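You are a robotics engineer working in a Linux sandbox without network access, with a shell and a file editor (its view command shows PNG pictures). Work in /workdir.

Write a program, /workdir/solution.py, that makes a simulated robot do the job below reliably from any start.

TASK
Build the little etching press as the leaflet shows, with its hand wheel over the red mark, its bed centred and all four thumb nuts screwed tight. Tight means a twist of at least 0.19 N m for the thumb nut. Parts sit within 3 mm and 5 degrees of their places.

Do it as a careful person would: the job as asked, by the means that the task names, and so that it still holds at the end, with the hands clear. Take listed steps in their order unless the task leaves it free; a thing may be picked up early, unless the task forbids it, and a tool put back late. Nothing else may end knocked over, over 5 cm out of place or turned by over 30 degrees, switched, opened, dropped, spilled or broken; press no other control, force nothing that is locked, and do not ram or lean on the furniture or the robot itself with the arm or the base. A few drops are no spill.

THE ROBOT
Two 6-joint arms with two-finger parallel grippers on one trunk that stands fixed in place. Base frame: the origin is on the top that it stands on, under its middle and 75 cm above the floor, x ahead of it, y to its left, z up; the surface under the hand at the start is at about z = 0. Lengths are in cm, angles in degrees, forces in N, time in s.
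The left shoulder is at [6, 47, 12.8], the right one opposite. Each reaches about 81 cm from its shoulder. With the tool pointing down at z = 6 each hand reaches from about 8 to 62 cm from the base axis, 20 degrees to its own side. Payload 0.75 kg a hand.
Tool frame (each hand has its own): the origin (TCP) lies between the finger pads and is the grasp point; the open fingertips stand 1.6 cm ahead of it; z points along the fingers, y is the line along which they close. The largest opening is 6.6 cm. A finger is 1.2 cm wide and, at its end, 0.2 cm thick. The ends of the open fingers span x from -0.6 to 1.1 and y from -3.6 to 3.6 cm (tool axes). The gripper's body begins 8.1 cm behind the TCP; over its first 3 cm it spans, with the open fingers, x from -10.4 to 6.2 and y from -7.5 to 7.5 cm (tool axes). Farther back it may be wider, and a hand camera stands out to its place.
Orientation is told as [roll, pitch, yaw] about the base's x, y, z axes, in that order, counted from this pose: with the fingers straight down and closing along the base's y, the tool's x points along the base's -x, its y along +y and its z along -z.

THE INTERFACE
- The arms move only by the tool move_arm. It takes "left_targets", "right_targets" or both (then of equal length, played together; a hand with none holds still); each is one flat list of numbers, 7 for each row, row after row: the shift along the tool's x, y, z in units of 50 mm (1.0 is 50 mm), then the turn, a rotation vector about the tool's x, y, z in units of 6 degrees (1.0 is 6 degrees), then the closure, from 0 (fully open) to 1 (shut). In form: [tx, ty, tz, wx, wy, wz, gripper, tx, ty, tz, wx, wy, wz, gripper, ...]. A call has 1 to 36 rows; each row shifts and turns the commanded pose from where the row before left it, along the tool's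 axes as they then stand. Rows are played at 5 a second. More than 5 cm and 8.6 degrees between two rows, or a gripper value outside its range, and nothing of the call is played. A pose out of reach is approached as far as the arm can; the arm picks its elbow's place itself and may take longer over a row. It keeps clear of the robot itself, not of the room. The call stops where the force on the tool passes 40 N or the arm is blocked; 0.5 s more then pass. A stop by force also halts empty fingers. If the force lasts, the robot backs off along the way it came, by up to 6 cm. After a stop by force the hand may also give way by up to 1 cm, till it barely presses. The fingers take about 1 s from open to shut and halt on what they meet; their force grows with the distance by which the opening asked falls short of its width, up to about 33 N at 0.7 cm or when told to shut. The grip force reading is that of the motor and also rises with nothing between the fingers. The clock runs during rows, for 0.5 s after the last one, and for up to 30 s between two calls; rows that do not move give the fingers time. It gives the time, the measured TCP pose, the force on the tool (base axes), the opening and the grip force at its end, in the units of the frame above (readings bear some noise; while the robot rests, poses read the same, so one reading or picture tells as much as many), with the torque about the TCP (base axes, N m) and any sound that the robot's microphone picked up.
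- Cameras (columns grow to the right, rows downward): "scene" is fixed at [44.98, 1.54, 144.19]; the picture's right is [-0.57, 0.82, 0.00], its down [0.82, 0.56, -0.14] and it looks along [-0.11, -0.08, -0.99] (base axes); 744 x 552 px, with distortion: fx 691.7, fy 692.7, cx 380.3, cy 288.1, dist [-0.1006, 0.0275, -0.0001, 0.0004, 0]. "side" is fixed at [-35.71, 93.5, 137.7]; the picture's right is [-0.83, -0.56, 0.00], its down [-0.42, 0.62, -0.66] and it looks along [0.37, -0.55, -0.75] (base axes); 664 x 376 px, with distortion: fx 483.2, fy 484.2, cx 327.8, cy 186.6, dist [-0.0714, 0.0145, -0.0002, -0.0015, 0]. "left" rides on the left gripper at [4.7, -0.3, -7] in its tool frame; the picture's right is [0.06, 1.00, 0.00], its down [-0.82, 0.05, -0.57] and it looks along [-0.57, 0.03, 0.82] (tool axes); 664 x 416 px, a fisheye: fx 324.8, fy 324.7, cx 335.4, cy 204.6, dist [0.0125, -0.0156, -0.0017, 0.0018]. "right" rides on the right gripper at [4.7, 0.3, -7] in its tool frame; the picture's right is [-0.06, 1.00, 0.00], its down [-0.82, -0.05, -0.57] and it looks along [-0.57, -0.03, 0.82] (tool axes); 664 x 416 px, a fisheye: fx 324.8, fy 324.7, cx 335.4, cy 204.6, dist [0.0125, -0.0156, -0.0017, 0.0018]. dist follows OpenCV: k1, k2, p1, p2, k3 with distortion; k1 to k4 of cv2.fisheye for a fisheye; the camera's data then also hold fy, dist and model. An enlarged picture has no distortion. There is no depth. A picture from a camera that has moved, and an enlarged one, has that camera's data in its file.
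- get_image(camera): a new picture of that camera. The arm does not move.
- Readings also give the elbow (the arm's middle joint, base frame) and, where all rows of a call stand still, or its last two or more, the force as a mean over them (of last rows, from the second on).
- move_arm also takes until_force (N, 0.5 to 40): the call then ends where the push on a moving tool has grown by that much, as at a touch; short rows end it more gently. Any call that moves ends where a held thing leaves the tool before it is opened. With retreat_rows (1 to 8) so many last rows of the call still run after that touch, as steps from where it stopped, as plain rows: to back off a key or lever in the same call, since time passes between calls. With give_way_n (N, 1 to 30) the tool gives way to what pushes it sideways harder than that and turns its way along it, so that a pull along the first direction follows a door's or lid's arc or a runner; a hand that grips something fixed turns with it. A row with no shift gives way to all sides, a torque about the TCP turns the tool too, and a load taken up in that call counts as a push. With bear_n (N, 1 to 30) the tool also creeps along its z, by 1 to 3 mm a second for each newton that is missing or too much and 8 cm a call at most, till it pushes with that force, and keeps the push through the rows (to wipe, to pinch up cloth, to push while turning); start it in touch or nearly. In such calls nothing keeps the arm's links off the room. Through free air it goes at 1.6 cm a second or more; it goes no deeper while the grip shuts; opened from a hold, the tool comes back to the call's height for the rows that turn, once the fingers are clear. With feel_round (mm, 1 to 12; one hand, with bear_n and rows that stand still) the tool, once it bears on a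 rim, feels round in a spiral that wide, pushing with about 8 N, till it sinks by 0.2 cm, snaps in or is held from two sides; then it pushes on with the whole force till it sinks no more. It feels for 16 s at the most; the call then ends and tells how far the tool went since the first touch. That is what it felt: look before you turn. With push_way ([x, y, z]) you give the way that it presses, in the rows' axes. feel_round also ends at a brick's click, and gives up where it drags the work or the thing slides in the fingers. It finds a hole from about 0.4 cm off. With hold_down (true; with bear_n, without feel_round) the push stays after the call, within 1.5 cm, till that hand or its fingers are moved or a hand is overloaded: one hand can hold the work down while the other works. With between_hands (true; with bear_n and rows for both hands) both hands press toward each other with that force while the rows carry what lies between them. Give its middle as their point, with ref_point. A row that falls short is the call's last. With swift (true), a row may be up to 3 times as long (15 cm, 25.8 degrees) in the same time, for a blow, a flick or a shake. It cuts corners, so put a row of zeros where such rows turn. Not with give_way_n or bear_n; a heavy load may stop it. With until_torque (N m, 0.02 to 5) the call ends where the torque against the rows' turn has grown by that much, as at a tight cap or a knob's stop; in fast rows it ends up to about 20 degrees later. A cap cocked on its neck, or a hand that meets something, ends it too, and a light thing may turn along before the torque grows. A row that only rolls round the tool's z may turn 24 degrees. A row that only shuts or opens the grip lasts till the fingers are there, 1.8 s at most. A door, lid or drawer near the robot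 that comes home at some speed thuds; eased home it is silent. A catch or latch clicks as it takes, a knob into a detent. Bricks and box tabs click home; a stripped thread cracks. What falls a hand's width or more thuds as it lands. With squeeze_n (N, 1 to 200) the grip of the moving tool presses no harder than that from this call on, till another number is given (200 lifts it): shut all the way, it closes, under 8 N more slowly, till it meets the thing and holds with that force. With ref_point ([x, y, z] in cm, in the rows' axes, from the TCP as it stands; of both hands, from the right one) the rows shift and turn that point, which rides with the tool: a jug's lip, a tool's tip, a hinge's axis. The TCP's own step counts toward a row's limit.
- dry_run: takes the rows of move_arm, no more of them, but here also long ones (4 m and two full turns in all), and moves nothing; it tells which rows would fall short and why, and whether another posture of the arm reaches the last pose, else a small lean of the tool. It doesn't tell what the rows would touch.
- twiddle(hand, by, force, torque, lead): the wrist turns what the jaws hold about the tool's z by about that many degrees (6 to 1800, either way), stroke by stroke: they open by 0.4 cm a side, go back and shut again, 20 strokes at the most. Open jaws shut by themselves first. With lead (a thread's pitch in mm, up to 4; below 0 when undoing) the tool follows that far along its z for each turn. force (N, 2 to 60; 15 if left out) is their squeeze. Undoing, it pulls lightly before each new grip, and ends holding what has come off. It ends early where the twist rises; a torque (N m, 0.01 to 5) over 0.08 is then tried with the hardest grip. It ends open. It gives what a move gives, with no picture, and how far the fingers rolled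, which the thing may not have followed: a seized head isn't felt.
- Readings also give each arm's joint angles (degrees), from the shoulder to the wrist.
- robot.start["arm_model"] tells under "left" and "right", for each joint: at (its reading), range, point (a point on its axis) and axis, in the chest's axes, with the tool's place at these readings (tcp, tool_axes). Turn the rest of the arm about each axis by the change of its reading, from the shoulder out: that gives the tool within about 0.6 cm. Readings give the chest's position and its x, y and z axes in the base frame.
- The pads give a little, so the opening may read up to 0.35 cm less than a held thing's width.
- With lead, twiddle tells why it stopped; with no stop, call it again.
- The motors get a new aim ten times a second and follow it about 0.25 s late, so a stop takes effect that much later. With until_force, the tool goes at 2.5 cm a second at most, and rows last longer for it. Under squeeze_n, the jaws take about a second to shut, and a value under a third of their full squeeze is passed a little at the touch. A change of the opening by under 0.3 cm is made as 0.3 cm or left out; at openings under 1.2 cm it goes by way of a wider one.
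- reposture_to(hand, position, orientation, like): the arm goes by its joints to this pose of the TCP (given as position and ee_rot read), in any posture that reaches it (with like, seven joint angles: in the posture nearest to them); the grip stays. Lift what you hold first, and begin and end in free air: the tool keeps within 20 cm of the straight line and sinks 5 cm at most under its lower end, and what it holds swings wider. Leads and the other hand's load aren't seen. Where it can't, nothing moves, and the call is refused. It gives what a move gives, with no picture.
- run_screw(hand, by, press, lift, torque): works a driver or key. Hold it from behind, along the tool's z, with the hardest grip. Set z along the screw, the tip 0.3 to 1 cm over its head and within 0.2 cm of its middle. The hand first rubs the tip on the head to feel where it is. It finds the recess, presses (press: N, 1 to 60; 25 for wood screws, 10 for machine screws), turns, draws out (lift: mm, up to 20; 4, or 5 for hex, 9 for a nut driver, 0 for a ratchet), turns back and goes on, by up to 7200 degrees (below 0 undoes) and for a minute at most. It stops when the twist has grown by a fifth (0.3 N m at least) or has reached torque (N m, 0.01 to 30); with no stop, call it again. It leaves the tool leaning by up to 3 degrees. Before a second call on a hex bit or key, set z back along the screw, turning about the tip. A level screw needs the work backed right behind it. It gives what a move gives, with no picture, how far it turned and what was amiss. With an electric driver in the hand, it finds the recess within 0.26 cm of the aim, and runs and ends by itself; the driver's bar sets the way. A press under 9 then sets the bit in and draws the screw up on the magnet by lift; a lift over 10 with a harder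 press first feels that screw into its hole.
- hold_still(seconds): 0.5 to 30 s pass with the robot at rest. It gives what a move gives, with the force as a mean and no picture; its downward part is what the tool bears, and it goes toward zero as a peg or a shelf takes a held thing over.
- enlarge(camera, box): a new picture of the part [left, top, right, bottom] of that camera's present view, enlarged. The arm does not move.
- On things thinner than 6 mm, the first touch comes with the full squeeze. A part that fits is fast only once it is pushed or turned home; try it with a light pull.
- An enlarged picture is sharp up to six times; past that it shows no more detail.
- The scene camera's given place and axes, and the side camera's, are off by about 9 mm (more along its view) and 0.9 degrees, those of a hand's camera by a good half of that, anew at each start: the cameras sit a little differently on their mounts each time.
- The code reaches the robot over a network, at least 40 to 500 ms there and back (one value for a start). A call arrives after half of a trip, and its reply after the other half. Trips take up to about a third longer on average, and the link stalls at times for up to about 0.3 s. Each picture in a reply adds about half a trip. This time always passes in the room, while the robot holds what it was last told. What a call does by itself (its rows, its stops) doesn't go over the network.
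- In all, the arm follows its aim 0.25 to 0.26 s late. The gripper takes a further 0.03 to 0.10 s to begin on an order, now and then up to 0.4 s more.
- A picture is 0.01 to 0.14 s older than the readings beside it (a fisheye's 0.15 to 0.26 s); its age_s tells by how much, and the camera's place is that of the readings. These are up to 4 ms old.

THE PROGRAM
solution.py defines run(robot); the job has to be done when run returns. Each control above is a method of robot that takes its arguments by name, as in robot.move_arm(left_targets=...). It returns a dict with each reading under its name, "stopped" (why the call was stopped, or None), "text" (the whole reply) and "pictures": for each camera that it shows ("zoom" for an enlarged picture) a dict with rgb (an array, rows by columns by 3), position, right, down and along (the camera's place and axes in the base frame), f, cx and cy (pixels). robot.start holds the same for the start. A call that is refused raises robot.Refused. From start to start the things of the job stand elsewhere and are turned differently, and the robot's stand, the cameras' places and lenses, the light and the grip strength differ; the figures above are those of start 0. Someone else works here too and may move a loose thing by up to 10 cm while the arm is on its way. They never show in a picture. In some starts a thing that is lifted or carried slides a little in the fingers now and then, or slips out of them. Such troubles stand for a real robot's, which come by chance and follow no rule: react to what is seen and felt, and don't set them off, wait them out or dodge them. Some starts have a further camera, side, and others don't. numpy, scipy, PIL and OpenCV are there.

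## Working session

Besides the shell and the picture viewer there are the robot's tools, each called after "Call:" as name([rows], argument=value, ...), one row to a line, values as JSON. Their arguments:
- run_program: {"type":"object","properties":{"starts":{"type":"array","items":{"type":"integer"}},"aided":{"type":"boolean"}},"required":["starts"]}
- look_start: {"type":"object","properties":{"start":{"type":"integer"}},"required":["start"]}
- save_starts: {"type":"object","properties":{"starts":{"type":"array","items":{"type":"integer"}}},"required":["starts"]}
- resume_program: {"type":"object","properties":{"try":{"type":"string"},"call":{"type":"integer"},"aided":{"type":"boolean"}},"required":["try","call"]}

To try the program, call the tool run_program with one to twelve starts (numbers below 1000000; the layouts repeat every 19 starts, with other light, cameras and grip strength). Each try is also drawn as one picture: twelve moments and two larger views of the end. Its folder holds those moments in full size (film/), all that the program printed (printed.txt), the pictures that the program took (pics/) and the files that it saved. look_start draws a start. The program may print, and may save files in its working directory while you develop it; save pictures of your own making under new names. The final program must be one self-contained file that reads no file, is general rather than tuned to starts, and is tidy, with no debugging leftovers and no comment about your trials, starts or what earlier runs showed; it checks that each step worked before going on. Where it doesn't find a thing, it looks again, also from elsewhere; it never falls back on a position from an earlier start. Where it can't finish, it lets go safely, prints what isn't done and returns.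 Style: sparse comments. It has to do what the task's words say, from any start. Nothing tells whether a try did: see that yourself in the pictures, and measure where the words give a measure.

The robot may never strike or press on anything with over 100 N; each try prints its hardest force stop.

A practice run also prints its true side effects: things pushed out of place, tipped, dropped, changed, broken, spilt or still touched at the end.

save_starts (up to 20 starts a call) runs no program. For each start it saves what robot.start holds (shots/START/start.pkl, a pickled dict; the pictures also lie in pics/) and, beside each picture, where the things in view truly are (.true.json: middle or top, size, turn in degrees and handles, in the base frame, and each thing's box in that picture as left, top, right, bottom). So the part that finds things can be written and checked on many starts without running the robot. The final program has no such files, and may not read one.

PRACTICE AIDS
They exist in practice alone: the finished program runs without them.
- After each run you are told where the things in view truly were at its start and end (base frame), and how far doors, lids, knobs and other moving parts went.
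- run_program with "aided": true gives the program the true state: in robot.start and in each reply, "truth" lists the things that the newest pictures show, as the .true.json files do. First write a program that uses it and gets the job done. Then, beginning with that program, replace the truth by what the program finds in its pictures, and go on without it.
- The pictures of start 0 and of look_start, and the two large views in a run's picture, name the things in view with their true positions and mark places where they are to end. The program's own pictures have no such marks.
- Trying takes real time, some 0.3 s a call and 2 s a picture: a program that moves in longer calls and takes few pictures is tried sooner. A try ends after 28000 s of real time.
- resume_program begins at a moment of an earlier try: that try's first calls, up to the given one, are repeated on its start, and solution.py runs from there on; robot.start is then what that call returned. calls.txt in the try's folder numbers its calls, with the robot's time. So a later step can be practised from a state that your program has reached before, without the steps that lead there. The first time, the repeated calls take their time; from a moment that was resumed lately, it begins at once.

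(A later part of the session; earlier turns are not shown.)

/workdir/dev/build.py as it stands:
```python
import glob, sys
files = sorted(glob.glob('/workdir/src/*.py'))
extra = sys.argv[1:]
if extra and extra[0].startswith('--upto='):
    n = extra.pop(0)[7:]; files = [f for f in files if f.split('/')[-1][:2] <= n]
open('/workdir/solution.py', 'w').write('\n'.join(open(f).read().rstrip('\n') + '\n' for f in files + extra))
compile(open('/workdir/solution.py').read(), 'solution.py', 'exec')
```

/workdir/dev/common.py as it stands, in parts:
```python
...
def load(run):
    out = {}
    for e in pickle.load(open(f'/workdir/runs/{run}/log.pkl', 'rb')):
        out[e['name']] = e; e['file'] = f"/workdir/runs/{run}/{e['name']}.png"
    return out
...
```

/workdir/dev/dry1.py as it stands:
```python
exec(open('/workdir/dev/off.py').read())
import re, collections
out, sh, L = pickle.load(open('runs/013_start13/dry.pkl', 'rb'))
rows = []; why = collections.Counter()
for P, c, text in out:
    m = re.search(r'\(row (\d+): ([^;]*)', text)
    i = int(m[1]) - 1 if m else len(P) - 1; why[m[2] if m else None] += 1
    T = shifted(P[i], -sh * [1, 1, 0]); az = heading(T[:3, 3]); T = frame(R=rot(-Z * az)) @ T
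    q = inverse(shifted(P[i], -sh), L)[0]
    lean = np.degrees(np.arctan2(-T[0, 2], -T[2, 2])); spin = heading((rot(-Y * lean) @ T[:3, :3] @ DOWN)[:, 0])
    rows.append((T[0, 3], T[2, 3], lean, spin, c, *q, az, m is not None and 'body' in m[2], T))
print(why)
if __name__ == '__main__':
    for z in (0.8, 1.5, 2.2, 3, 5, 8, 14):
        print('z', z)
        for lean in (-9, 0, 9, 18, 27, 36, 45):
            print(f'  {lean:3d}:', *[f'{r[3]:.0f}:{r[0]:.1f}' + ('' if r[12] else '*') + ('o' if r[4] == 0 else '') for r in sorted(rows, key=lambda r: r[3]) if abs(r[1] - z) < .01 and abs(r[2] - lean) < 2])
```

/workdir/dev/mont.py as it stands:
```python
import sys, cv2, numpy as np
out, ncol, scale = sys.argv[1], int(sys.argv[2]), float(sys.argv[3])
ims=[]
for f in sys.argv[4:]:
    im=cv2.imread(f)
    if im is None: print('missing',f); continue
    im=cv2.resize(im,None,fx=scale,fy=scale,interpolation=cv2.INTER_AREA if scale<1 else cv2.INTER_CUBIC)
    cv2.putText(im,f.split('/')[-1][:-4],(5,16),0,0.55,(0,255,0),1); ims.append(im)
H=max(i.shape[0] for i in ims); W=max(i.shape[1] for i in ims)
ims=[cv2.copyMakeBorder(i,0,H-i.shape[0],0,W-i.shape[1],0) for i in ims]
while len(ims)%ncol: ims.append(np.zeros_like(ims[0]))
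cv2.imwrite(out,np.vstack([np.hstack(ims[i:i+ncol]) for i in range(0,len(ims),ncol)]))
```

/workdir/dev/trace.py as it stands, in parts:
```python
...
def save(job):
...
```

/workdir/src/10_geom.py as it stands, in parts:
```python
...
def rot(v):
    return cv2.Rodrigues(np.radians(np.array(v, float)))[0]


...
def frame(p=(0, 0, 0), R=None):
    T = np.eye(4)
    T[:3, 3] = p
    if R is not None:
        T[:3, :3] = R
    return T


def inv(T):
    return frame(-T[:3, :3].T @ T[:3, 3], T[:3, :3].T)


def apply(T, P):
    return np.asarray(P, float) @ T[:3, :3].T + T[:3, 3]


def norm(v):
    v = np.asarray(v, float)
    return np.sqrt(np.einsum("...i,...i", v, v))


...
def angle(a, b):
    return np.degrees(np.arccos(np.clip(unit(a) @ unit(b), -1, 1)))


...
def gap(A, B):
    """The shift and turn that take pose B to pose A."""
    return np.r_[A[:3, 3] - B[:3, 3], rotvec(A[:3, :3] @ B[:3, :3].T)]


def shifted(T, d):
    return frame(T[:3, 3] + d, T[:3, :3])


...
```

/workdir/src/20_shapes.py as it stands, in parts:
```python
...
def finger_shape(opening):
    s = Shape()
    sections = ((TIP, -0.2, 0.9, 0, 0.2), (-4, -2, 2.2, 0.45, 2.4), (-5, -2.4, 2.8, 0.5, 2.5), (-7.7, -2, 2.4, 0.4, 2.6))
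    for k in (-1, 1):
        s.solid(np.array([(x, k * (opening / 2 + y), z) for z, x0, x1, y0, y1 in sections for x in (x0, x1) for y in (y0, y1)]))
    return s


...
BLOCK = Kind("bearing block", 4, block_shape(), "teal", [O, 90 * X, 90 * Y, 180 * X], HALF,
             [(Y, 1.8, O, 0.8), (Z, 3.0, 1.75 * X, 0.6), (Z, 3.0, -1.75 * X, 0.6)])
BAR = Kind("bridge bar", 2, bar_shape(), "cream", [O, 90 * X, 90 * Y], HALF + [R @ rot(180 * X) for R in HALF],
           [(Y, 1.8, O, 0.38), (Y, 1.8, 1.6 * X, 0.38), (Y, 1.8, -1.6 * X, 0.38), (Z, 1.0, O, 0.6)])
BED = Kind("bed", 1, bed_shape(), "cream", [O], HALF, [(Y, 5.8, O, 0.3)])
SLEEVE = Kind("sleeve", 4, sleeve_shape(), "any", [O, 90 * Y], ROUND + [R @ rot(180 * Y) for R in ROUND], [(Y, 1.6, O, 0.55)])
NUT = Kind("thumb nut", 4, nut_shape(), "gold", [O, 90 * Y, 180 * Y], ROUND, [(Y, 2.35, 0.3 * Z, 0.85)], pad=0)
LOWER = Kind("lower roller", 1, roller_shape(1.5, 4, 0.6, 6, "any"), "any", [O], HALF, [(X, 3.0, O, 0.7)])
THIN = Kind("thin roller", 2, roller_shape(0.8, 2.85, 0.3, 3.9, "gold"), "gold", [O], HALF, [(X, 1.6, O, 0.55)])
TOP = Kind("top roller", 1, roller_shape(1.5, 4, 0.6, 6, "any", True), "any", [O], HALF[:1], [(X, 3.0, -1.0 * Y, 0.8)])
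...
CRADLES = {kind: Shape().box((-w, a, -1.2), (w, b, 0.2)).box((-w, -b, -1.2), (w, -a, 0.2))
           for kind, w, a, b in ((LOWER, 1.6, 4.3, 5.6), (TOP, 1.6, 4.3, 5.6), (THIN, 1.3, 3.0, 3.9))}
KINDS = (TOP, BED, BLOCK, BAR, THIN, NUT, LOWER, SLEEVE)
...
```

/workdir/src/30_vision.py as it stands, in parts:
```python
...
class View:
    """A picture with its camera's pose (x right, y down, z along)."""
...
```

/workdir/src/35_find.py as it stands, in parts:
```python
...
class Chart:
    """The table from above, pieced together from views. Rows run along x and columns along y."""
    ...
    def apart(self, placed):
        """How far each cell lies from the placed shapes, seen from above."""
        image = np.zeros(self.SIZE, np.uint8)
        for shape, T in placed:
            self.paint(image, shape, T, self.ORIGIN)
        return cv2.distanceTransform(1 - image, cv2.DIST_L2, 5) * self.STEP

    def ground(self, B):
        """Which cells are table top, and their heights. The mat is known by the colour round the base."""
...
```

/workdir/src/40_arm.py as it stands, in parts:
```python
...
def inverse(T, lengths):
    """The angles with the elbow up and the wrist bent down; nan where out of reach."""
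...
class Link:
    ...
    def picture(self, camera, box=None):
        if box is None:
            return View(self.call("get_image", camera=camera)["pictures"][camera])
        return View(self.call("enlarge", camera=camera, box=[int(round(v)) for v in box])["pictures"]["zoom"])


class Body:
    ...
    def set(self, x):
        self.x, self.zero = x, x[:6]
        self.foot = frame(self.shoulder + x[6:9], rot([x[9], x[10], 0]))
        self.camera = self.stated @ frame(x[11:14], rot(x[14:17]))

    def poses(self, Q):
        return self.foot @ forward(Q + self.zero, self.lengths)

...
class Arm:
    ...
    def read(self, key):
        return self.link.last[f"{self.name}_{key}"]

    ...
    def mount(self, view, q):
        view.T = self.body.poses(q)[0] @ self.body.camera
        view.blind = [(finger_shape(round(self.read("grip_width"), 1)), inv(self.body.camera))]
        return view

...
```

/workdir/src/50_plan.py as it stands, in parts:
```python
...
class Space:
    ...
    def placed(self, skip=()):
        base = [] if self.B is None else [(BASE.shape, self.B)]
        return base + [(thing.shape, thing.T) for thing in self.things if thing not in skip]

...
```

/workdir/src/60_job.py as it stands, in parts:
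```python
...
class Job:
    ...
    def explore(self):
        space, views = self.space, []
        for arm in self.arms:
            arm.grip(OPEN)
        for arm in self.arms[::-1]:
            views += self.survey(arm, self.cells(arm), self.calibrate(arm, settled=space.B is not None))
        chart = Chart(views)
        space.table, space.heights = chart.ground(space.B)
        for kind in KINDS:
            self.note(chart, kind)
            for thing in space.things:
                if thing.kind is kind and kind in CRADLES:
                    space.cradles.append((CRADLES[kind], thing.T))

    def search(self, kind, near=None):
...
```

```bash
cd /workdir && cat > dev/dry2.py <<'E'
__name__ = 'x'; exec(open('/workdir/dev/dry1.py').read())
R = [r for r in rows if r[12] and r[0] < 18.9]
Ts = np.array([frame(R=rot(Z * r[11])) @ r[13] for r in R])
free = np.array([shifted(P[-1], -sh * [1, 1, 0]) for P, c, t in out if '(row' not in t])
def pts(p):
    g = np.linspace(-1, 1, 9)
    A = [(x, y * p[2], p[3]) for x in p[:2] for y in g] + [(x, y * p[6], z) for x in p[4:6] for y in g for z in (p[7], p[7] - 1.5, p[7] - 3)]
    A += [(p[8], y * p[9], p[10]) for y in (-1, 0, 1)] + [(p[11], y * p[12], p[13]) for y in (-1, 0, 1)]
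    return np.array(A)
def dist(p, Ts):
    P = pts(p) @ Ts[:, :3, :3].transpose(0, 2, 1) + Ts[:, None, :3, 3]
    d = norm(P[..., :2] - p[16:18]) - p[14]; h = P[..., 2] - p[15]
    return (np.hypot(np.maximum(d, 0), np.maximum(h, 0)) + np.minimum(np.maximum(d, h), 0)).min(1) - p[18]
p0 = np.array([-.6, 1.1, 4.2, 1.6, -2.1, 2.5, 7.6, -7.6, 6.4, 1.3, -7, -10.4, 2.4, -10, 9.5, 8, 0, 0, 1])
f = least_squares(lambda p: np.r_[dist(p, Ts) + .15, np.minimum(dist(p, free), 0), (p - p0) * .1], p0, loss='soft_l1', f_scale=.3)
e = dist(f.x, Ts) + .15; print(f.x, '\n', np.percentile(e, [0, 2, 10, 50, 90, 98, 100]), dist(f.x, free).min())
az = np.array([r[11] for r in R])
for a in range(-20, 100, 10): m = (az >= a) & (az < a + 10); print(a, m.sum(), np.median(e[m]).round(2) if m.any() else '', end=' | ')
print()
for i in np.argsort(-np.abs(e))[:10]: print(np.array(R[i][:5]), R[i][11].round(), e[i].round(2))
E
python3 dev/dry2.py
```

```text
Counter({"the arm would meet the robot's body": 490, None: 76, 'joint 6 at its end (1 is at the shoulder)': 19})
[-0.    0.29  3.94 -0.2  -1.86  1.62  5.47 -4.61  5.55  0.59 -8.52 -8.89  0.1  -8.73 12.27 10.02  0.36 -0.32 -0.45] 
 [-1.52 -1.11 -0.62  0.01  0.48  1.02  1.53] 1.7878967455791979
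-20 20 0.18 | -10 15 0.22 | 0 4 -0.12 | 10 24 -0.35 | 20 114 -0.11 | 30 78 0.12 | 40 42 -0.01 | 50 26 -0.07 | 60 30 -0.2 | 70 62 0.03 | 80 38 -0.06 | 90 21 -0.12 | 
[  13.6     8.     -9.   -161.33    0.5 ] 72.0 1.53
[  9.7    0.8   45.   176.28   0.5 ] 87.0 -1.52
[ 15.4    2.2   -0.   174.26   0.  ] 81.0 1.51
[ 18.7    0.8    0.   -88.85   0.65] 25.0 1.48
[10.3   0.8  45.    1.21  0.5 ] 44.0 -1.46
[10.3   0.8  45.   16.66  0.  ] 54.0 -1.45
[13.3   5.   45.   -3.65  0.5 ] 54.0 1.44
[ 18.7    0.8    0.   -89.64   0.65] 29.0 1.43
[ 9.7   8.   45.   70.04  0.5 ] 21.0 -1.42
[10.3   0.8  36.    3.73  0.5 ] 61.0 -1.38
```

```bash
cd /workdir
cat > dev/survey_only.py <<'E'
def run(robot):
    job = Job(robot); job.explore(); save(job)
E
python3 dev/build.py dev/trace.py dev/survey_only.py; df -h /workdir | tail -1; du -sh runs
```

```text
/dev/vda        252G  2.6G   79G   4% /
1.1G	runs
```

Call:
run_program(starts=[20,25,27,28,30,34], aided=true)

```text
start 20: the program ran to its end; ended at 120 s after 71 calls; force stops 0; side effects: none; picture: runs/014_start20/film.png
truly, at the start (base frame, cm): bearing block middle [45.4, 6.0, 2.3], turned 76.0 degrees; bearing block middle [47.7, 21.2, 2.3], turned 179.0 degrees; bearing block middle [18.6, 7.9, 0.9], turned -64.0 degrees; bearing block middle [19.9, 18.1, 2.1], turned 102.0 degrees; lower press roller middle [37.9, 12.0, 2.6], turned 180.0 degrees; thin bed roller middle [35.8, 27.0, 2.0], turned 180.0 degrees; thin bed roller middle [41.8, 27.0, 2.0], turned 180.0 degrees; spacer sleeve middle [49.0, -39.9, 1.5], turned 97.0 degrees; spacer sleeve middle [18.2, -8.9, 0.7], turned 162.0 degrees; spacer sleeve middle [25.1, -40.6, 1.5], turned 11.0 degrees; spacer sleeve middle [18.3, -42.3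, 0.7], turned -27.0 degrees; press bed middle [33.3, -21.3, 1.4], turned -90.0 degrees; top press roller middle [39.9, -36.6, 3.9], turned -180.0 degrees; bridge bar middle [27.8, 39.2, 0.5], turned -9.0 degrees; bridge bar middle [27.3, 31.5, 1.3], turned -90.0 degrees; thumb nut middle [48.9, -20.5, 1.7], turned 36.0 degrees
truly, at the end (base frame, cm): bearing block middle [45.4, 6.0, 2.3], turned 76.0 degrees; bearing block middle [47.7, 21.2, 2.3], turned 179.0 degrees; bearing block middle [18.6, 7.9, 0.9], turned -64.0 degrees; bearing block middle [19.9, 18.1, 2.1], turned 102.0 degrees; lower press roller middle [37.9, 12.0, 2.6], turned 180.0 degrees; thin bed roller middle [35.8, 27.0, 2.0], turned 180.0 degrees; thin bed roller middle [41.8, 27.0, 2.0], turned 180.0 degrees; spacer sleeve middle [49.0, -39.9, 1.5], turned 97.0 degrees; spacer sleeve middle [18.2, -8.9, 0.7], turned 162.0 degrees; spacer sleeve middle [25.1, -40.6, 1.5], turned 11.0 degrees; spacer sleeve middle [18.3, -42.3, 0.7], turned -27.0 degrees; press bed middle [33.3, -21.3, 1.4], turned -90.0 degrees; top press roller middle [39.9, -36.6, 3.9], turned -180.0 degrees; bridge bar middle [27.8, 39.2, 0.5], turned -9.0 degrees; bridge bar middle [27.3, 31.5, 1.3], turned -90.0 degrees; thumb nut middle [48.9, -20.5, 1.7], turned 36.0 degrees

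start 25: the program ran to its end; ended at 129 s after 70 calls; force stops 0; side effects: none; picture: runs/014_start25/film.png
truly, at the start (base frame, cm): bearing block middle [27.3, 15.0, 2.3], turned -27.0 degrees; bearing block middle [22.0, 25.1, 2.3], turned -91.0 degrees; bearing block middle [46.8, 4.2, 2.3], turned -4.0 degrees; bearing block middle [47.4, 14.1, 2.3], turned -30.0 degrees; lower press roller middle [37.9, 17.0, 2.6], turned 180.0 degrees; thin bed roller middle [35.8, 32.0, 2.0], turned 180.0 degrees; thin bed roller middle [41.8, 32.0, 2.0], turned 180.0 degrees; spacer sleeve middle [27.2, -21.6, 1.5], turned 164.0 degrees; spacer sleeve middle [45.3, -28.6, 1.5], turned -125.0 degrees; spacer sleeve middle [24.5, -42.1, 1.5], turned 69.0 degrees; spacer sleeve middle [5.7, -35.6, 0.7], turned -35.0 degrees; press bed middle [33.3, -16.3, 1.4], turned -90.0 degrees; top press roller middle [39.9, -31.6, 3.9], turned -180.0 degrees; bridge bar middle [34.9, 46.8, 0.5], turned 95.0 degrees; bridge bar middle [28.7, 33.3, 1.3], turned 103.0 degrees; thumb nut middle [18.7, -27.9, 0.9], turned 106.0 degrees
truly, at the end (base frame, cm): bearing block middle [27.3, 15.0, 2.3], turned -27.0 degrees; bearing block middle [22.0, 25.1, 2.3], turned -91.0 degrees; bearing block middle [46.8, 4.2, 2.3], turned -4.0 degrees; bearing block middle [47.4, 14.1, 2.3], turned -30.0 degrees; lower press roller middle [37.9, 17.0, 2.6], turned 180.0 degrees; thin bed roller middle [35.8, 32.0, 2.0], turned 180.0 degrees; thin bed roller middle [41.8, 32.0, 2.0], turned 180.0 degrees; spacer sleeve middle [27.2, -21.6, 1.5], turned 164.0 degrees; spacer sleeve middle [45.3, -28.6, 1.5], turned -125.0 degrees; spacer sleeve middle [24.5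, -42.1, 1.5], turned 69.0 degrees; spacer sleeve middle [5.7, -35.6, 0.7], turned -35.0 degrees; press bed middle [33.3, -16.3, 1.4], turned -90.0 degrees; top press roller middle [39.9, -31.6, 3.9], turned -180.0 degrees; bridge bar middle [34.9, 46.8, 0.5], turned 95.0 degrees; bridge bar middle [28.7, 33.3, 1.3], turned 103.0 degrees; thumb nut middle [18.7, -27.9, 0.9], turned 106.0 degrees

start 27: the program ran to its end; ended at 142 s after 71 calls; force stops 0; side effects: none; picture: runs/014_start27/film.png
truly, at the start (base frame, cm): bearing block middle [27.3, 6.5, 2.3], turned -90.0 degrees; bearing block middle [27.3, 11.5, 2.3], turned -90.0 degrees; bearing block middle [25.6, 15.5, 2.3], turned -88.0 degrees; bearing block middle [45.6, 16.3, 2.3], turned 174.0 degrees; lower press roller middle [37.9, 12.0, 2.6], turned -180.0 degrees; thin bed roller middle [35.8, 27.0, 2.0], turned -180.0 degrees; thin bed roller middle [41.8, 27.0, 2.0], turned -180.0 degrees; spacer sleeve middle [18.6, -8.5, 0.7], turned -165.0 degrees; spacer sleeve middle [18.6, -16.0, 0.7], turned 171.0 degrees; spacer sleeve middle [24.3, -46.3, 1.5], turned -138.0 degrees; spacer sleeve middle [18.2, -50.0, 0.7], turned -130.0 degrees; press bed middle [40.8, -19.9, 1.4], turned -97.0 degrees; top press roller middle [39.9, -36.6, 3.9], turned -180.0 degrees; bridge bar middle [35.0, 37.1, 0.5], turned 90.0 degrees; bridge bar middle [27.0, 27.0, 1.3], turned -105.0 degrees; thumb nut middle [47.3, -10.0, 1.7], turned 160.0 degrees
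truly, at the end (base frame, cm): bearing block middle [27.3, 6.5, 2.3], turned -90.0 degrees; bearing block middle [27.3, 11.5, 2.3], turned -90.0 degrees; bearing block middle [25.6, 15.5, 2.3], turned -88.0 degrees; bearing block middle [45.6, 16.3, 2.3], turned 174.0 degrees; lower press roller middle [37.9, 12.0, 2.6], turned -180.0 degrees; thin bed roller middle [35.8, 27.0, 2.0], turned -180.0 degrees; thin bed roller middle [41.8, 27.0, 2.0], turned -180.0 degrees; spacer sleeve middle [18.6, -8.5, 0.7], turned -165.0 degrees; spacer sleeve middle [18.6, -16.0, 0.7], turned 171.0 degrees; spacer sleeve middle [24.3, -46.3, 1.5], turned -138.0 degrees; spacer sleeve middle [18.2, -50.0, 0.7], turned -130.0 degrees; press bed middle [40.8, -19.9, 1.4], turned -97.0 degrees; top press roller middle [39.9, -36.6, 3.9], turned -180.0 degrees; bridge bar middle [35.0, 37.1, 0.5], turned 90.0 degrees; bridge bar middle [27.0, 27.0, 1.3], turned -105.0 degrees; thumb nut middle [47.3, -10.0, 1.7], turned 160.0 degrees

start 28: the program ran to its end; ended at 169 s after 93 calls; force stops 0; side effects: none; picture: runs/014_start28/film.png
truly, at the start (base frame, cm): bearing block middle [27.3, 11.5, 2.3], turned -90.0 degrees; bearing block middle [46.8, 24.7, 2.3], turned 160.0 degrees; bearing block middle [18.2, 8.6, 1.5], turned -179.0 degrees; bearing block middle [18.2, 21.7, 1.5], turned -152.0 degrees; lower press roller middle [37.8, 17.0, 2.6], turned -180.0 degrees; thin bed roller middle [35.8, 32.0, 2.0], turned -180.0 degrees; thin bed roller middle [41.8, 32.0, 2.0], turned -180.0 degrees; spacer sleeve middle [47.8, -22.9, 1.5], turned -67.0 degrees; spacer sleeve middle [18.8, -23.3, 0.7], turned -36.0 degrees; spacer sleeve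 middle [17.8, -41.9, 0.7], turned -102.0 degrees; spacer sleeve middle [18.5, -33.6, 0.7], turned -9.0 degrees; press bed middle [26.8, -15.5, 1.4], turned -79.0 degrees; top press roller middle [39.9, -31.6, 3.9], turned -180.0 degrees; bridge bar middle [35.1, 47.6, 0.5], turned -44.0 degrees; bridge bar middle [27.0, 30.9, 1.3], turned 153.0 degrees; thumb nut middle [46.0, -17.4, 1.7], turned 29.0 degrees
truly, at the end (base frame, cm): bearing block middle [27.3, 11.5, 2.3], turned -90.0 degrees; bearing block middle [46.8, 24.7, 2.3], turned 160.0 degrees; bearing block middle [18.2, 8.6, 1.5], turned -179.0 degrees; bearing block middle [18.2, 21.7, 1.5], turned -152.0 degrees; lower press roller middle [37.8, 17.0, 2.6], turned -180.0 degrees; thin bed roller middle [35.8, 32.0, 2.0], turned -180.0 degrees; thin bed roller middle [41.8, 32.0, 2.0], turned -180.0 degrees; spacer sleeve middle [47.8, -22.9, 1.5], turned -67.0 degrees; spacer sleeve middle [18.8, -23.3, 0.7], turned -36.0 degrees; spacer sleeve middle [17.8, -41.9, 0.7], turned -102.0 degrees; spacer sleeve middle [18.5, -33.6, 0.7], turned -9.0 degrees; press bed middle [26.8, -15.5, 1.4], turned -79.0 degrees; top press roller middle [39.9, -31.6, 3.9], turned -180.0 degrees; bridge bar middle [35.1, 47.6, 0.5], turned -44.0 degrees; bridge bar middle [27.0, 30.9, 1.3], turned 153.0 degrees; thumb nut middle [46.0, -17.4, 1.7], turned 29.0 degrees

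start 30: the program ran to its end; ended at 117 s after 70 calls; force stops 0; side effects: none; picture: runs/014_start30/film.png
truly, at the start (base frame, cm): bearing block middle [49.5, 5.8, 2.3], turned 6.0 degrees; bearing block middle [47.7, 16.1, 2.3], turned -118.0 degrees; bearing block middle [24.1, 16.4, 2.3], turned 54.0 degrees; bearing block middle [47.5, 32.4, 2.3], turned 39.0 degrees; lower press roller middle [37.9, 12.0, 2.6], turned -180.0 degrees; thin bed roller middle [35.8, 27.0, 2.0], turned -180.0 degrees; thin bed roller middle [41.8, 27.0, 2.0], turned -180.0 degrees; spacer sleeve middle [28.6, 3.5, 1.5], turned 68.0 degrees; spacer sleeve middle [47.8, -21.1, 1.5], turned 176.0 degrees; spacer sleeve middle [23.3, -49.2, 0.7], turned 148.0 degrees; spacer sleeve middle [18.3, -46.6, 0.7], turned -49.0 degrees; press bed middle [22.5, -28.8, 1.4], turned -10.0 degrees; top press roller middle [39.9, -36.6, 3.9], turned -180.0 degrees; bridge bar middle [27.3, 26.5, 1.3], turned -90.0 degrees; bridge bar middle [28.6, 36.7, 0.5], turned 98.0 degrees; thumb nut middle [49.6, -30.8, 1.7], turned 66.0 degrees
truly, at the end (base frame, cm): bearing block middle [49.5, 5.8, 2.3], turned 6.0 degrees; bearing block middle [47.7, 16.1, 2.3], turned -118.0 degrees; bearing block middle [24.1, 16.4, 2.3], turned 54.0 degrees; bearing block middle [47.5, 32.4, 2.3], turned 39.0 degrees; lower press roller middle [37.9, 12.0, 2.6], turned -180.0 degrees; thin bed roller middle [35.8, 27.0, 2.0], turned -180.0 degrees; thin bed roller middle [41.8, 27.0, 2.0], turned -180.0 degrees; spacer sleeve middle [28.6, 3.5, 1.5], turned 68.0 degrees; spacer sleeve middle [47.8, -21.1, 1.5], turned 176.0 degrees; spacer sleeve middle [23.3, -49.2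, 0.7], turned 148.0 degrees; spacer sleeve middle [18.3, -46.6, 0.7], turned -49.0 degrees; press bed middle [22.5, -28.8, 1.4], turned -10.0 degrees; top press roller middle [39.9, -36.6, 3.9], turned -180.0 degrees; bridge bar middle [27.3, 26.5, 1.3], turned -90.0 degrees; bridge bar middle [28.6, 36.7, 0.5], turned 98.0 degrees; thumb nut middle [49.6, -30.8, 1.7], turned 66.0 degrees

start 34: the program ran to its end; ended at 151 s after 70 calls; force stops 0; side effects: none; picture: runs/014_start34/film.png
truly, at the start (base frame, cm): bearing block middle [42.3, 15.7, 2.3], turned -94.0 degrees; bearing block middle [13.8, 6.3, 1.5], turned -9.0 degrees; bearing block middle [22.3, 21.5, 2.3], turned -90.0 degrees; bearing block middle [40.9, 27.9, 2.3], turned -12.0 degrees; lower press roller middle [32.9, 17.0, 2.6], turned 180.0 degrees; thin bed roller middle [30.8, 32.0, 2.0], turned 180.0 degrees; thin bed roller middle [36.8, 32.0, 2.0], turned 180.0 degrees; spacer sleeve middle [41.8, -30.8, 1.5], turned 93.0 degrees; spacer sleeve middle [40.4, -8.2, 1.5], turned -177.0 degrees; spacer sleeve middle [19.9, -49.7, 0.7], turned 52.0 degrees; spacer sleeve middle [13.8, -34.7, 0.7], turned 135.0 degrees; press bed middle [28.3, -16.3, 1.4], turned -90.0 degrees; top press roller middle [34.9, -31.6, 3.9], turned -180.0 degrees; bridge bar middle [22.3, 29.3, 1.3], turned 179.0 degrees; bridge bar middle [26.8, 40.8, 1.1], turned -167.0 degrees; thumb nut middle [42.7, -35.0, 1.7], turned -49.0 degrees
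truly, at the end (base frame, cm): bearing block middle [42.3, 15.7, 2.3], turned -94.0 degrees; bearing block middle [13.8, 6.3, 1.5], turned -9.0 degrees; bearing block middle [22.3, 21.5, 2.3], turned -90.0 degrees; bearing block middle [40.9, 27.9, 2.3], turned -12.0 degrees; lower press roller middle [32.9, 17.0, 2.6], turned 180.0 degrees; thin bed roller middle [30.8, 32.0, 2.0], turned 180.0 degrees; thin bed roller middle [36.8, 32.0, 2.0], turned 180.0 degrees; spacer sleeve middle [41.8, -30.8, 1.5], turned 93.0 degrees; spacer sleeve middle [40.4, -8.2, 1.5], turned -177.0 degrees; spacer sleeve middle [19.9, -49.7, 0.7], turned 52.0 degrees; spacer sleeve middle [13.8, -34.7, 0.7], turned 135.0 degrees; press bed middle [28.3, -16.3, 1.4], turned -90.0 degrees; top press roller middle [34.9, -31.6, 3.9], turned -180.0 degrees; bridge bar middle [22.3, 29.3, 1.3], turned 179.0 degrees; bridge bar middle [26.8, 40.8, 1.1], turned -167.0 degrees; thumb nut middle [42.7, -35.0, 1.7], turned -49.0 degrees
```

```bash
cd /workdir && cat >> dev/off.py <<'E'
import json, os, re
def jview(f):
    d = json.load(open(f[:-4] + '.json')); d['rgb'] = cv2.imread(f)[..., ::-1]; return View(d)
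def unpack(e):
    T = e['T']
    v = View(dict(rgb=cv2.imdecode(e['png'], 1), position=T[:3, 3], right=T[:3, 0], down=T[:3, 1], along=T[:3, 2], f=e['f'][0], fy=e['f'][1], cx=e['c'][0], cy=e['c'][1], dist=e['dist'], model='fisheye' if e['fisheye'] else None))
    v.blind = [(finger_shape(round(w, 1)), T) for w, T in e['blind']]
    return v
NAMES = {'bearing block': BLOCK, 'lower press roller': LOWER, 'thin bed roller': THIN, 'spacer sleeve': SLEEVE, 'press bed': BED, 'top press roller': TOP, 'bridge bar': BAR, 'thumb nut': NUT}
def layout(s):
    out = []
    for f in glob.glob(f'/workdir/shots/{s % 19}/**/*.true.json', recursive=True):
        d = json.load(open(f)); d = d if isinstance(d, list) else d.get('things', d)
        for t in d:
            if t['name'] in NAMES and all(norm(np.subtract(t['centre'], u['centre'])) > .5 for u in out): out.append(t)
    return out
def old_job(run, ck=None):
    d = pickle.load(open(ck or sorted(glob.glob(f'/workdir/runs/{run}/ck*.pkl'))[0], 'rb'))
    class Old: start = d['start']
    job = Job(Old)
    for a, e in zip(job.arms, d['arms']): a.body.set(e['x'])
    job.space.B = d['space']['B']
    return job, d
def survey_of(run):
    job, d = old_job(run); s = int(run.split('start')[1])
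    n = sum('get_image' in l for l in open(f'/workdir/runs/{run}/calls.txt').readlines()[:d['n']])
    views = []
    for f in [f for f in sorted(glob.glob(f'/workdir/runs/{run}/pics/*.png')) if '/000_' not in f][:n]:
        v = jview(f); arm = job.arms['right' in f]
        v.q = inverse(shifted(v.T @ inv(arm.body.stated), -arm.shoulder), arm.lengths)[0]
        views.append(arm.mount(v, v.q))
    truth = layout(s); low = [t for t in truth if t['name'].startswith('lower')][0]['centre']
    M = job.space.B @ inv(frame((round(low[0] - 32.85) + 27.85, low[1] - 18.5, 2)))
    return job, views, [(NAMES[t['name']], apply(M, t['centre']), t.get('tilt', 0)) for t in truth]
SURVEYS = ['011_start0', '011_start3', '011_start13', '011_start17'] + [f'014_start{s}' for s in (20, 25, 27, 28, 30, 34)]
E
cat > dev/det2.py <<'E'
exec(open('/workdir/dev/off.py').read())
from multiprocessing import Pool
def one(run):
    job, views, truth = survey_of(run); sp = job.space; t0 = time.process_time(); out = []
    chart = Chart(views); sp.table, sp.heights = chart.ground(sp.B)
    F0 = Chart.find; got = {}
    def find(self, kind, count, *a, **k): r = F0(self, kind, count, *a, **k); got[kind] = r, getattr(self, 'rejected', []); return r
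    Chart.find = find
    job.stock(chart)
    Chart.find = F0
    for kind in KINDS:
        fits, rej = got[kind]; s = ''
        want = [t for t in truth if t[0] is kind]
        for f in fits:
            c = apply(f.T, (kind.shape.hull.min(0) + kind.shape.hull.max(0)) / 2)
            d, t = min(((norm(c - t[1]), t) for t in want), key=lambda x: x[0])
            tilt = angle(f.T[:3, 2], Z); tilt = min(tilt, 180 - tilt) if kind in (SLEEVE, BAR, BED) else tilt
            bad = d > 0.6 and not (kind is NUT and d > 2 or kind is SLEEVE and len(want) < 4 and d > 2) or kind not in CRADLES and d < 2 and abs(tilt - t[2]) > 15
            s += f' {f.score:.2f}' + (f'!{d:.1f}@{c.round(0)}t{tilt:.0f}' if bad else '')
        out.append(f'{kind.name[:3]}{s}' + ' MISS' * (kind.count - len(fits)) + (f'({max(rej):.2f})' if rej else ''))
    im = chart.rgb[..., ::-1].astype(np.uint8).copy(); im[~sp.table] //= 3
    for m, c in ((sp.heights > 0, (255, 0, 0)), (chart.apart(sp.placed()) == 0, (0, 0, 255))): cv2.drawContours(im, cv2.findContours(m.astype(np.uint8), cv2.RETR_LIST, cv2.CHAIN_APPROX_NONE)[0], -1, c, 1)
    cv2.imwrite(f'/workdir/pics/det_{run}.png', im[::-1, ::-1])
    return f'{run} {time.process_time() - t0:.0f}s ' + ' | '.join(out)
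with Pool(2) as p:
    for line in p.imap(one, sys.argv[1:] or SURVEYS): print(line, flush=True)
E
python3 - <<'E'
p='/workdir/src/60_job.py'; s=open(p).read()
s=s.replace('''        space.table, space.heights = chart.ground(space.B)
        for kind in KINDS:
''','''        space.table, space.heights = chart.ground(space.B)
        self.stock(chart)

    def stock(self, chart):
        space = self.space
        for kind in KINDS:
''')
open(p,'w').write(s)
E
python3 dev/det2.py
```

```text
011_start0 28s top MISS | bed 0.61 | bea 0.57 0.48 0.48 0.45!0.7@[24. 21.  3.]t2 | bri 0.51 0.52 | thi 0.58 0.55 | thu 0.71 0.60 0.56 0.56 | low 0.36!34.9@[ 52. -21.   1.]t0 | sle 0.60!33.6@[38. 16.  2.]t84 0.58 0.55 0.50
011_start3 32s top 0.39 | bed 0.75 | bea 0.53 0.52 0.53 0.54 | bri 0.73 0.73 | thi 0.66 0.61 | thu 0.65 0.63 0.63 0.59 | low 0.40!1.1@[37. 18.  2.]t0 | sle 0.66 0.55 0.50 0.48!0.7@[ 21. -33.   1.]t85
011_start13 28s top 0.54 | bed 0.61 | bea 0.70 0.58 0.57 0.41 | bri 0.72 0.68 | thi 0.60 0.58 | thu 0.73 0.63 0.60 0.53 | low 0.60 | sle 0.65 0.63 0.48 0.51
011_start17 32s top MISS | bed 0.76 | bea 0.65 0.64 0.60 0.60 | bri 0.86 0.69 | thi 0.67 0.66 | thu 0.76 0.69 0.68 0.60 | low 0.61 | sle 0.63!15.2@[ 41. -40.   2.]t90 0.60!0.3@[ 19. -44.   0.]t90 0.57 0.48!14.9@[ 39. -39.   2.]t90
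014_start20 28s top MISS | bed 0.66 | bea 0.63 0.59 0.54!0.5@[20. 19.  2.]t174 0.54 | bri 0.72 0.59 | thi 0.61 0.60 | thu 0.65 0.59 0.57 0.55 | low 0.49 | sle 0.66 0.63!0.7@[ 18. -42.   0.]t1 0.55 0.52
014_start25 24s top MISS | bed 0.62 | bea 0.57 0.54 0.50 0.48 | bri 0.69 0.68 | thi 0.66 0.62 | thu 0.72 0.73 0.59 0.61 | low 0.35!14.4@[52. 12.  1.]t3 | sle 0.58 0.54 0.57 0.55
014_start27 20s top MISS | bed 0.73 | bea 0.69 0.69 0.68 0.55 | bri 0.81 0.75 | thi 0.69 0.68 | thu 0.59 0.59 0.56 0.55 | low 0.55 | sle 0.60 0.59 0.57 0.50!0.7@[ 19. -16.   0.]t1
014_start28 22s top MISS | bed 0.53 | bea 0.51 0.50!0.9@[28. 12.  1.]t170 0.45!1.2@[48. 25.  2.]t174 0.40 | bri 0.66 0.48 | thi 0.48 0.39!0.8@[43. 32.  1.]t0 | thu 0.60 0.54 0.39 MISS | low MISS | sle 0.61!0.8@[ 18. -42.   1.]t2 0.53!45.4@[39. 22.  1.]t87 0.52!1.0@[ 19. -34.   1.]t5 0.46
014_start30 21s top 0.46 | bed 0.67 | bea 0.72 0.65 0.62 0.41 | bri 0.76 0.69 | thi 0.68 0.67 | thu 0.78 0.69 0.65 0.61 | low 0.54 | sle 0.75 0.64 0.57 0.47
014_start34 21s top MISS | bed 0.62 | bea 0.65 0.62 0.59 0.39 | bri 0.73 0.68 | thi 0.68 0.65 | thu 0.77 0.67 0.60 0.56 | low 0.59 | sle 0.65 0.58 0.52 0.47
```

```bash
cd /workdir && for s in 28 20 34; do grep -E "spot_base" runs/014_start$s/log.txt | awk '{printf "%s ", $5}'; echo; grep -E "calibrate|survey|RAISED" runs/014_start$s/log.txt | cut -c1-220; done; python3 dev/mont.py pics/m.png 2 0.95 pics/det_014_start28.png pics/det_014_start25.png pics/det_014_start20.png pics/det_014_start27.png
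```

```text
0.63 0.67 0.71 0.75 0.76 0.75 0.73 0.76 0.69 0.68 0.72 0.66 0.75 0.67 0.73 0.72 0.69 0.74 0.68 0.71 0.72 0.69 0.69 0.71 0.71 
    64 c31  calibrate -> right 13 views x [-0.03 -0.69 -0.83 -0.38 -1.46  0.8  -0.    0.   -0.06 -0.94  0.71  0.43 -0.35 -1.23  0.15  0.13  0.11  0.02 -0.   -0.02] B [33.78 -1.41  2.  ] yaw-0 tilt0.0
    67 c33    go RAISED Stopped('no free way')
    84 c47    go RAISED Stopped('no free way')
    86 c49  survey -> 20
   140 c74  calibrate -> left 12 views x [ 0.8  -0.04  0.52 -2.81 -0.75 -0.39  1.18  0.48  0.3   0.27 -0.18 -0.09  0.58 -0.29 -0.18  0.2   0.12  0.    0.    0.  ] B [33.78 -1.41  2.  ] yaw-0 tilt0.0
   157 c86    go RAISED Stopped('no free way')
   169 c93  survey -> 20
0.74 0.73 0.73 0.74 0.73 0.76 0.76 0.73 0.76 0.75 0.75 0.77 0.69 0.76 
    33 c19  calibrate -> right 7 views x [-0.05  0.5  -0.07 -0.05  1.07 -1.21 -0.   -0.    0.22 -0.25 -0.27  0.13 -0.1   0.09 -0.37  0.64  0.29  0.    0.   -0.06] B [32.52 -6.35  2.  ] yaw-0 tilt0.0
    50 c33    go RAISED Stopped('no free way')
    62 c38  survey -> 15
    93 c53  calibrate -> left 7 views x [-0.7   0.5  -0.58  1.76 -0.98  2.   -0.64  0.23  0.17  0.39 -0.07  0.14 -0.15 -1.15 -0.04  0.28  0.31  0.    0.    0.  ] B [32.52 -6.35  2.  ] yaw-0 tilt0.0
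    98 c57    go RAISED Stopped('no free way')
   120 c71  survey -> 15
0.70 0.65 0.67 0.70 0.71 0.71 0.71 0.69 0.73 0.69 0.70 0.67 0.72 0.68 
    42 c19  calibrate -> right 7 views x [-0.01  0.24  0.79 -1.61  1.11  1.31  0.    0.   -0.02  0.11 -0.6   0.69  0.17  0.63 -0.7  -0.1  -0.03 -0.01 -0.01  0.03] B [27.46 -1.96  2.  ] yaw-0 tilt0.0
    73 c35    go RAISED Stopped('no free way')
    76 c37  survey -> 15
    91 c42    go RAISED Stopped('no free way')
   117 c52  calibrate -> left 7 views x [-0.87  0.29  0.05  1.4  -1.46 -1.09 -0.49 -0.51 -0.11 -0.17 -0.24 -0.18 -0.03 -0.03  0.43  0.25  0.11  0.    0.    0.  ] B [27.46 -1.96  2.  ] yaw-0 tilt0.0
   122 c54    go RAISED Stopped('no free way')
   125 c56    go RAISED Stopped('no free way')
   150 c70  survey -> 14
```

View /workdir/pics/m.png

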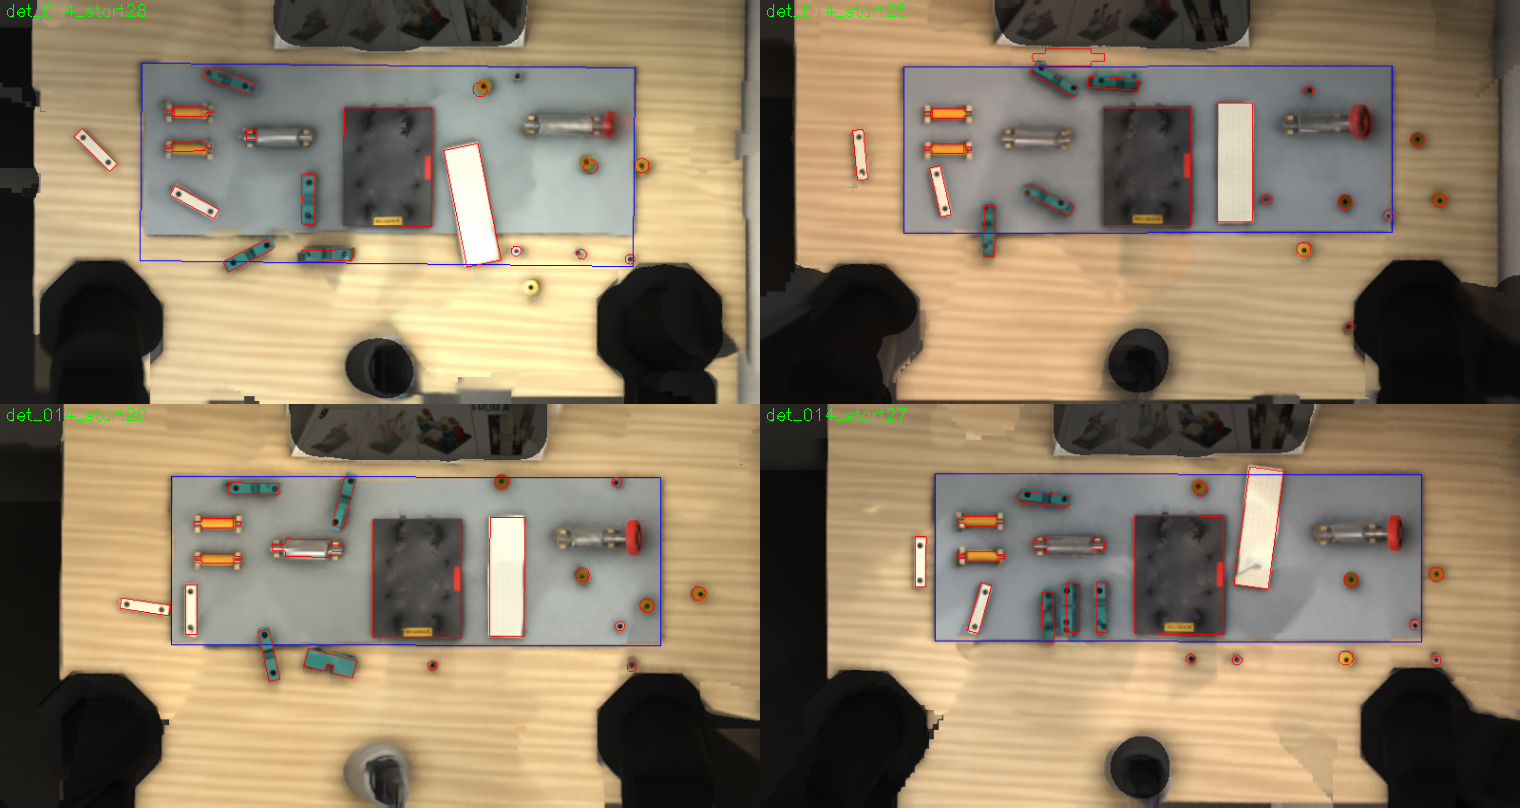

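```bash
cd /workdir && cat > dev/cal4.py <<'E'
exec(open('/workdir/dev/off.py').read())
for run in sys.argv[1:]:
    job, d = old_job(run); B = job.space.B
    L = open(f'runs/{run}/calls.txt').readlines(); ts = [float(l.split()[1]) for l in L]
    print(run, 'picture call lasts', np.median([ts[i] - ts[i - 1] for i in range(1, d['n']) if 'get_image' in L[i]]))
    for a, e in zip(job.arms, d['arms']):
        last = None; s = ''
        for q, eye, w in e['sightings']:
            T = a.body.poses(q)[0] @ a.body.camera; g = gap(B @ eye, T)
            s += f' {norm(g[:3]):.2f}/{norm(g[3:]):.2f}'
        print(' ', a.name, s)
E
python3 dev/cal4.py 014_start28 014_start20 014_start25 014_start27 014_start30 014_start34 011_start0 011_start13; grep -ho '"age_s": [0-9.]*' runs/014_start28/pics/0[1-3]*.json | awk '{printf "%s ", $2}'
```

```text
014_start28 picture call lasts 0.04999999999999716
  left  0.28/0.50 0.07/0.50 0.11/0.86 0.05/0.27 0.04/0.72 0.03/0.83 0.05/0.24 0.12/0.51 0.07/0.26 0.18/0.75 0.14/0.82 0.10/0.78
  right  0.34/0.38 0.08/0.57 0.13/0.84 0.08/0.53 0.09/0.60 0.03/0.73 0.10/0.23 0.06/0.37 0.09/0.58 0.07/0.28 0.10/0.10 0.05/0.47 0.05/0.56
014_start20 picture call lasts 0.09999999999999432
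  left  0.06/0.11 0.03/0.18 0.08/0.35 0.11/0.23 0.05/0.43 0.03/0.10 0.05/0.21
  right  0.17/0.21 0.07/0.13 0.04/0.18 0.08/0.27 0.08/0.31 0.06/0.14 0.06/0.10
014_start25 picture call lasts 0.20000000000000284
  left  0.06/0.06 0.04/0.09 0.10/0.19 0.03/0.08 0.06/0.12 0.06/0.14 0.04/0.12
  right  0.04/0.10 0.05/0.12 0.04/0.12 0.04/0.15 0.05/0.17 0.02/0.06 0.03/0.02
014_start27 picture call lasts 0.30000000000000426
  left  0.04/0.15 0.07/0.24 0.02/0.08 0.04/0.15 0.07/0.09 0.05/0.13 0.04/0.18
  right  0.02/0.06 0.08/0.14 0.08/0.18 0.10/0.26 0.04/0.11 0.05/0.11 0.03/0.09
014_start30 picture call lasts 0.09999999999999964
  left  0.07/0.09 0.05/0.16 0.07/0.21 0.05/0.03 0.07/0.30 0.07/0.15 0.03/0.07
  right  0.11/0.08 0.04/0.33 0.04/0.11 0.04/0.09 0.08/0.17 0.06/0.15 0.04/0.08
014_start34 picture call lasts 0.5
  left  0.08/0.11 0.05/0.11 0.10/0.15 0.05/0.14 0.02/0.19 0.04/0.22 0.11/0.05
  right  0.05/0.10 0.07/0.14 0.08/0.21 0.10/0.20 0.03/0.06 0.04/0.05 0.04/0.10
011_start0 picture call lasts 0.09999999999999787
  left  0.11/0.24 0.07/0.35 0.04/0.30 0.05/0.15 0.07/0.37 0.04/0.24 0.07/0.41
  right  0.12/0.24 0.09/0.09 0.04/0.13 0.07/0.32 0.03/0.30 0.03/0.12 0.03/0.20
011_start13 picture call lasts 0.14999999999999858
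  left  0.06/0.12 0.01/0.08 0.05/0.18 0.05/0.09 0.04/0.08 0.08/0.12 0.08/0.06
  right  0.03/0.04 0.07/0.09 0.05/0.17 0.09/0.19 0.07/0.21 0.02/0.12 0.03/0.06
0.241 0.251 0.229 0.246 0.235 0.227 0.25 0.242 0.227 0.254 0.249 
```

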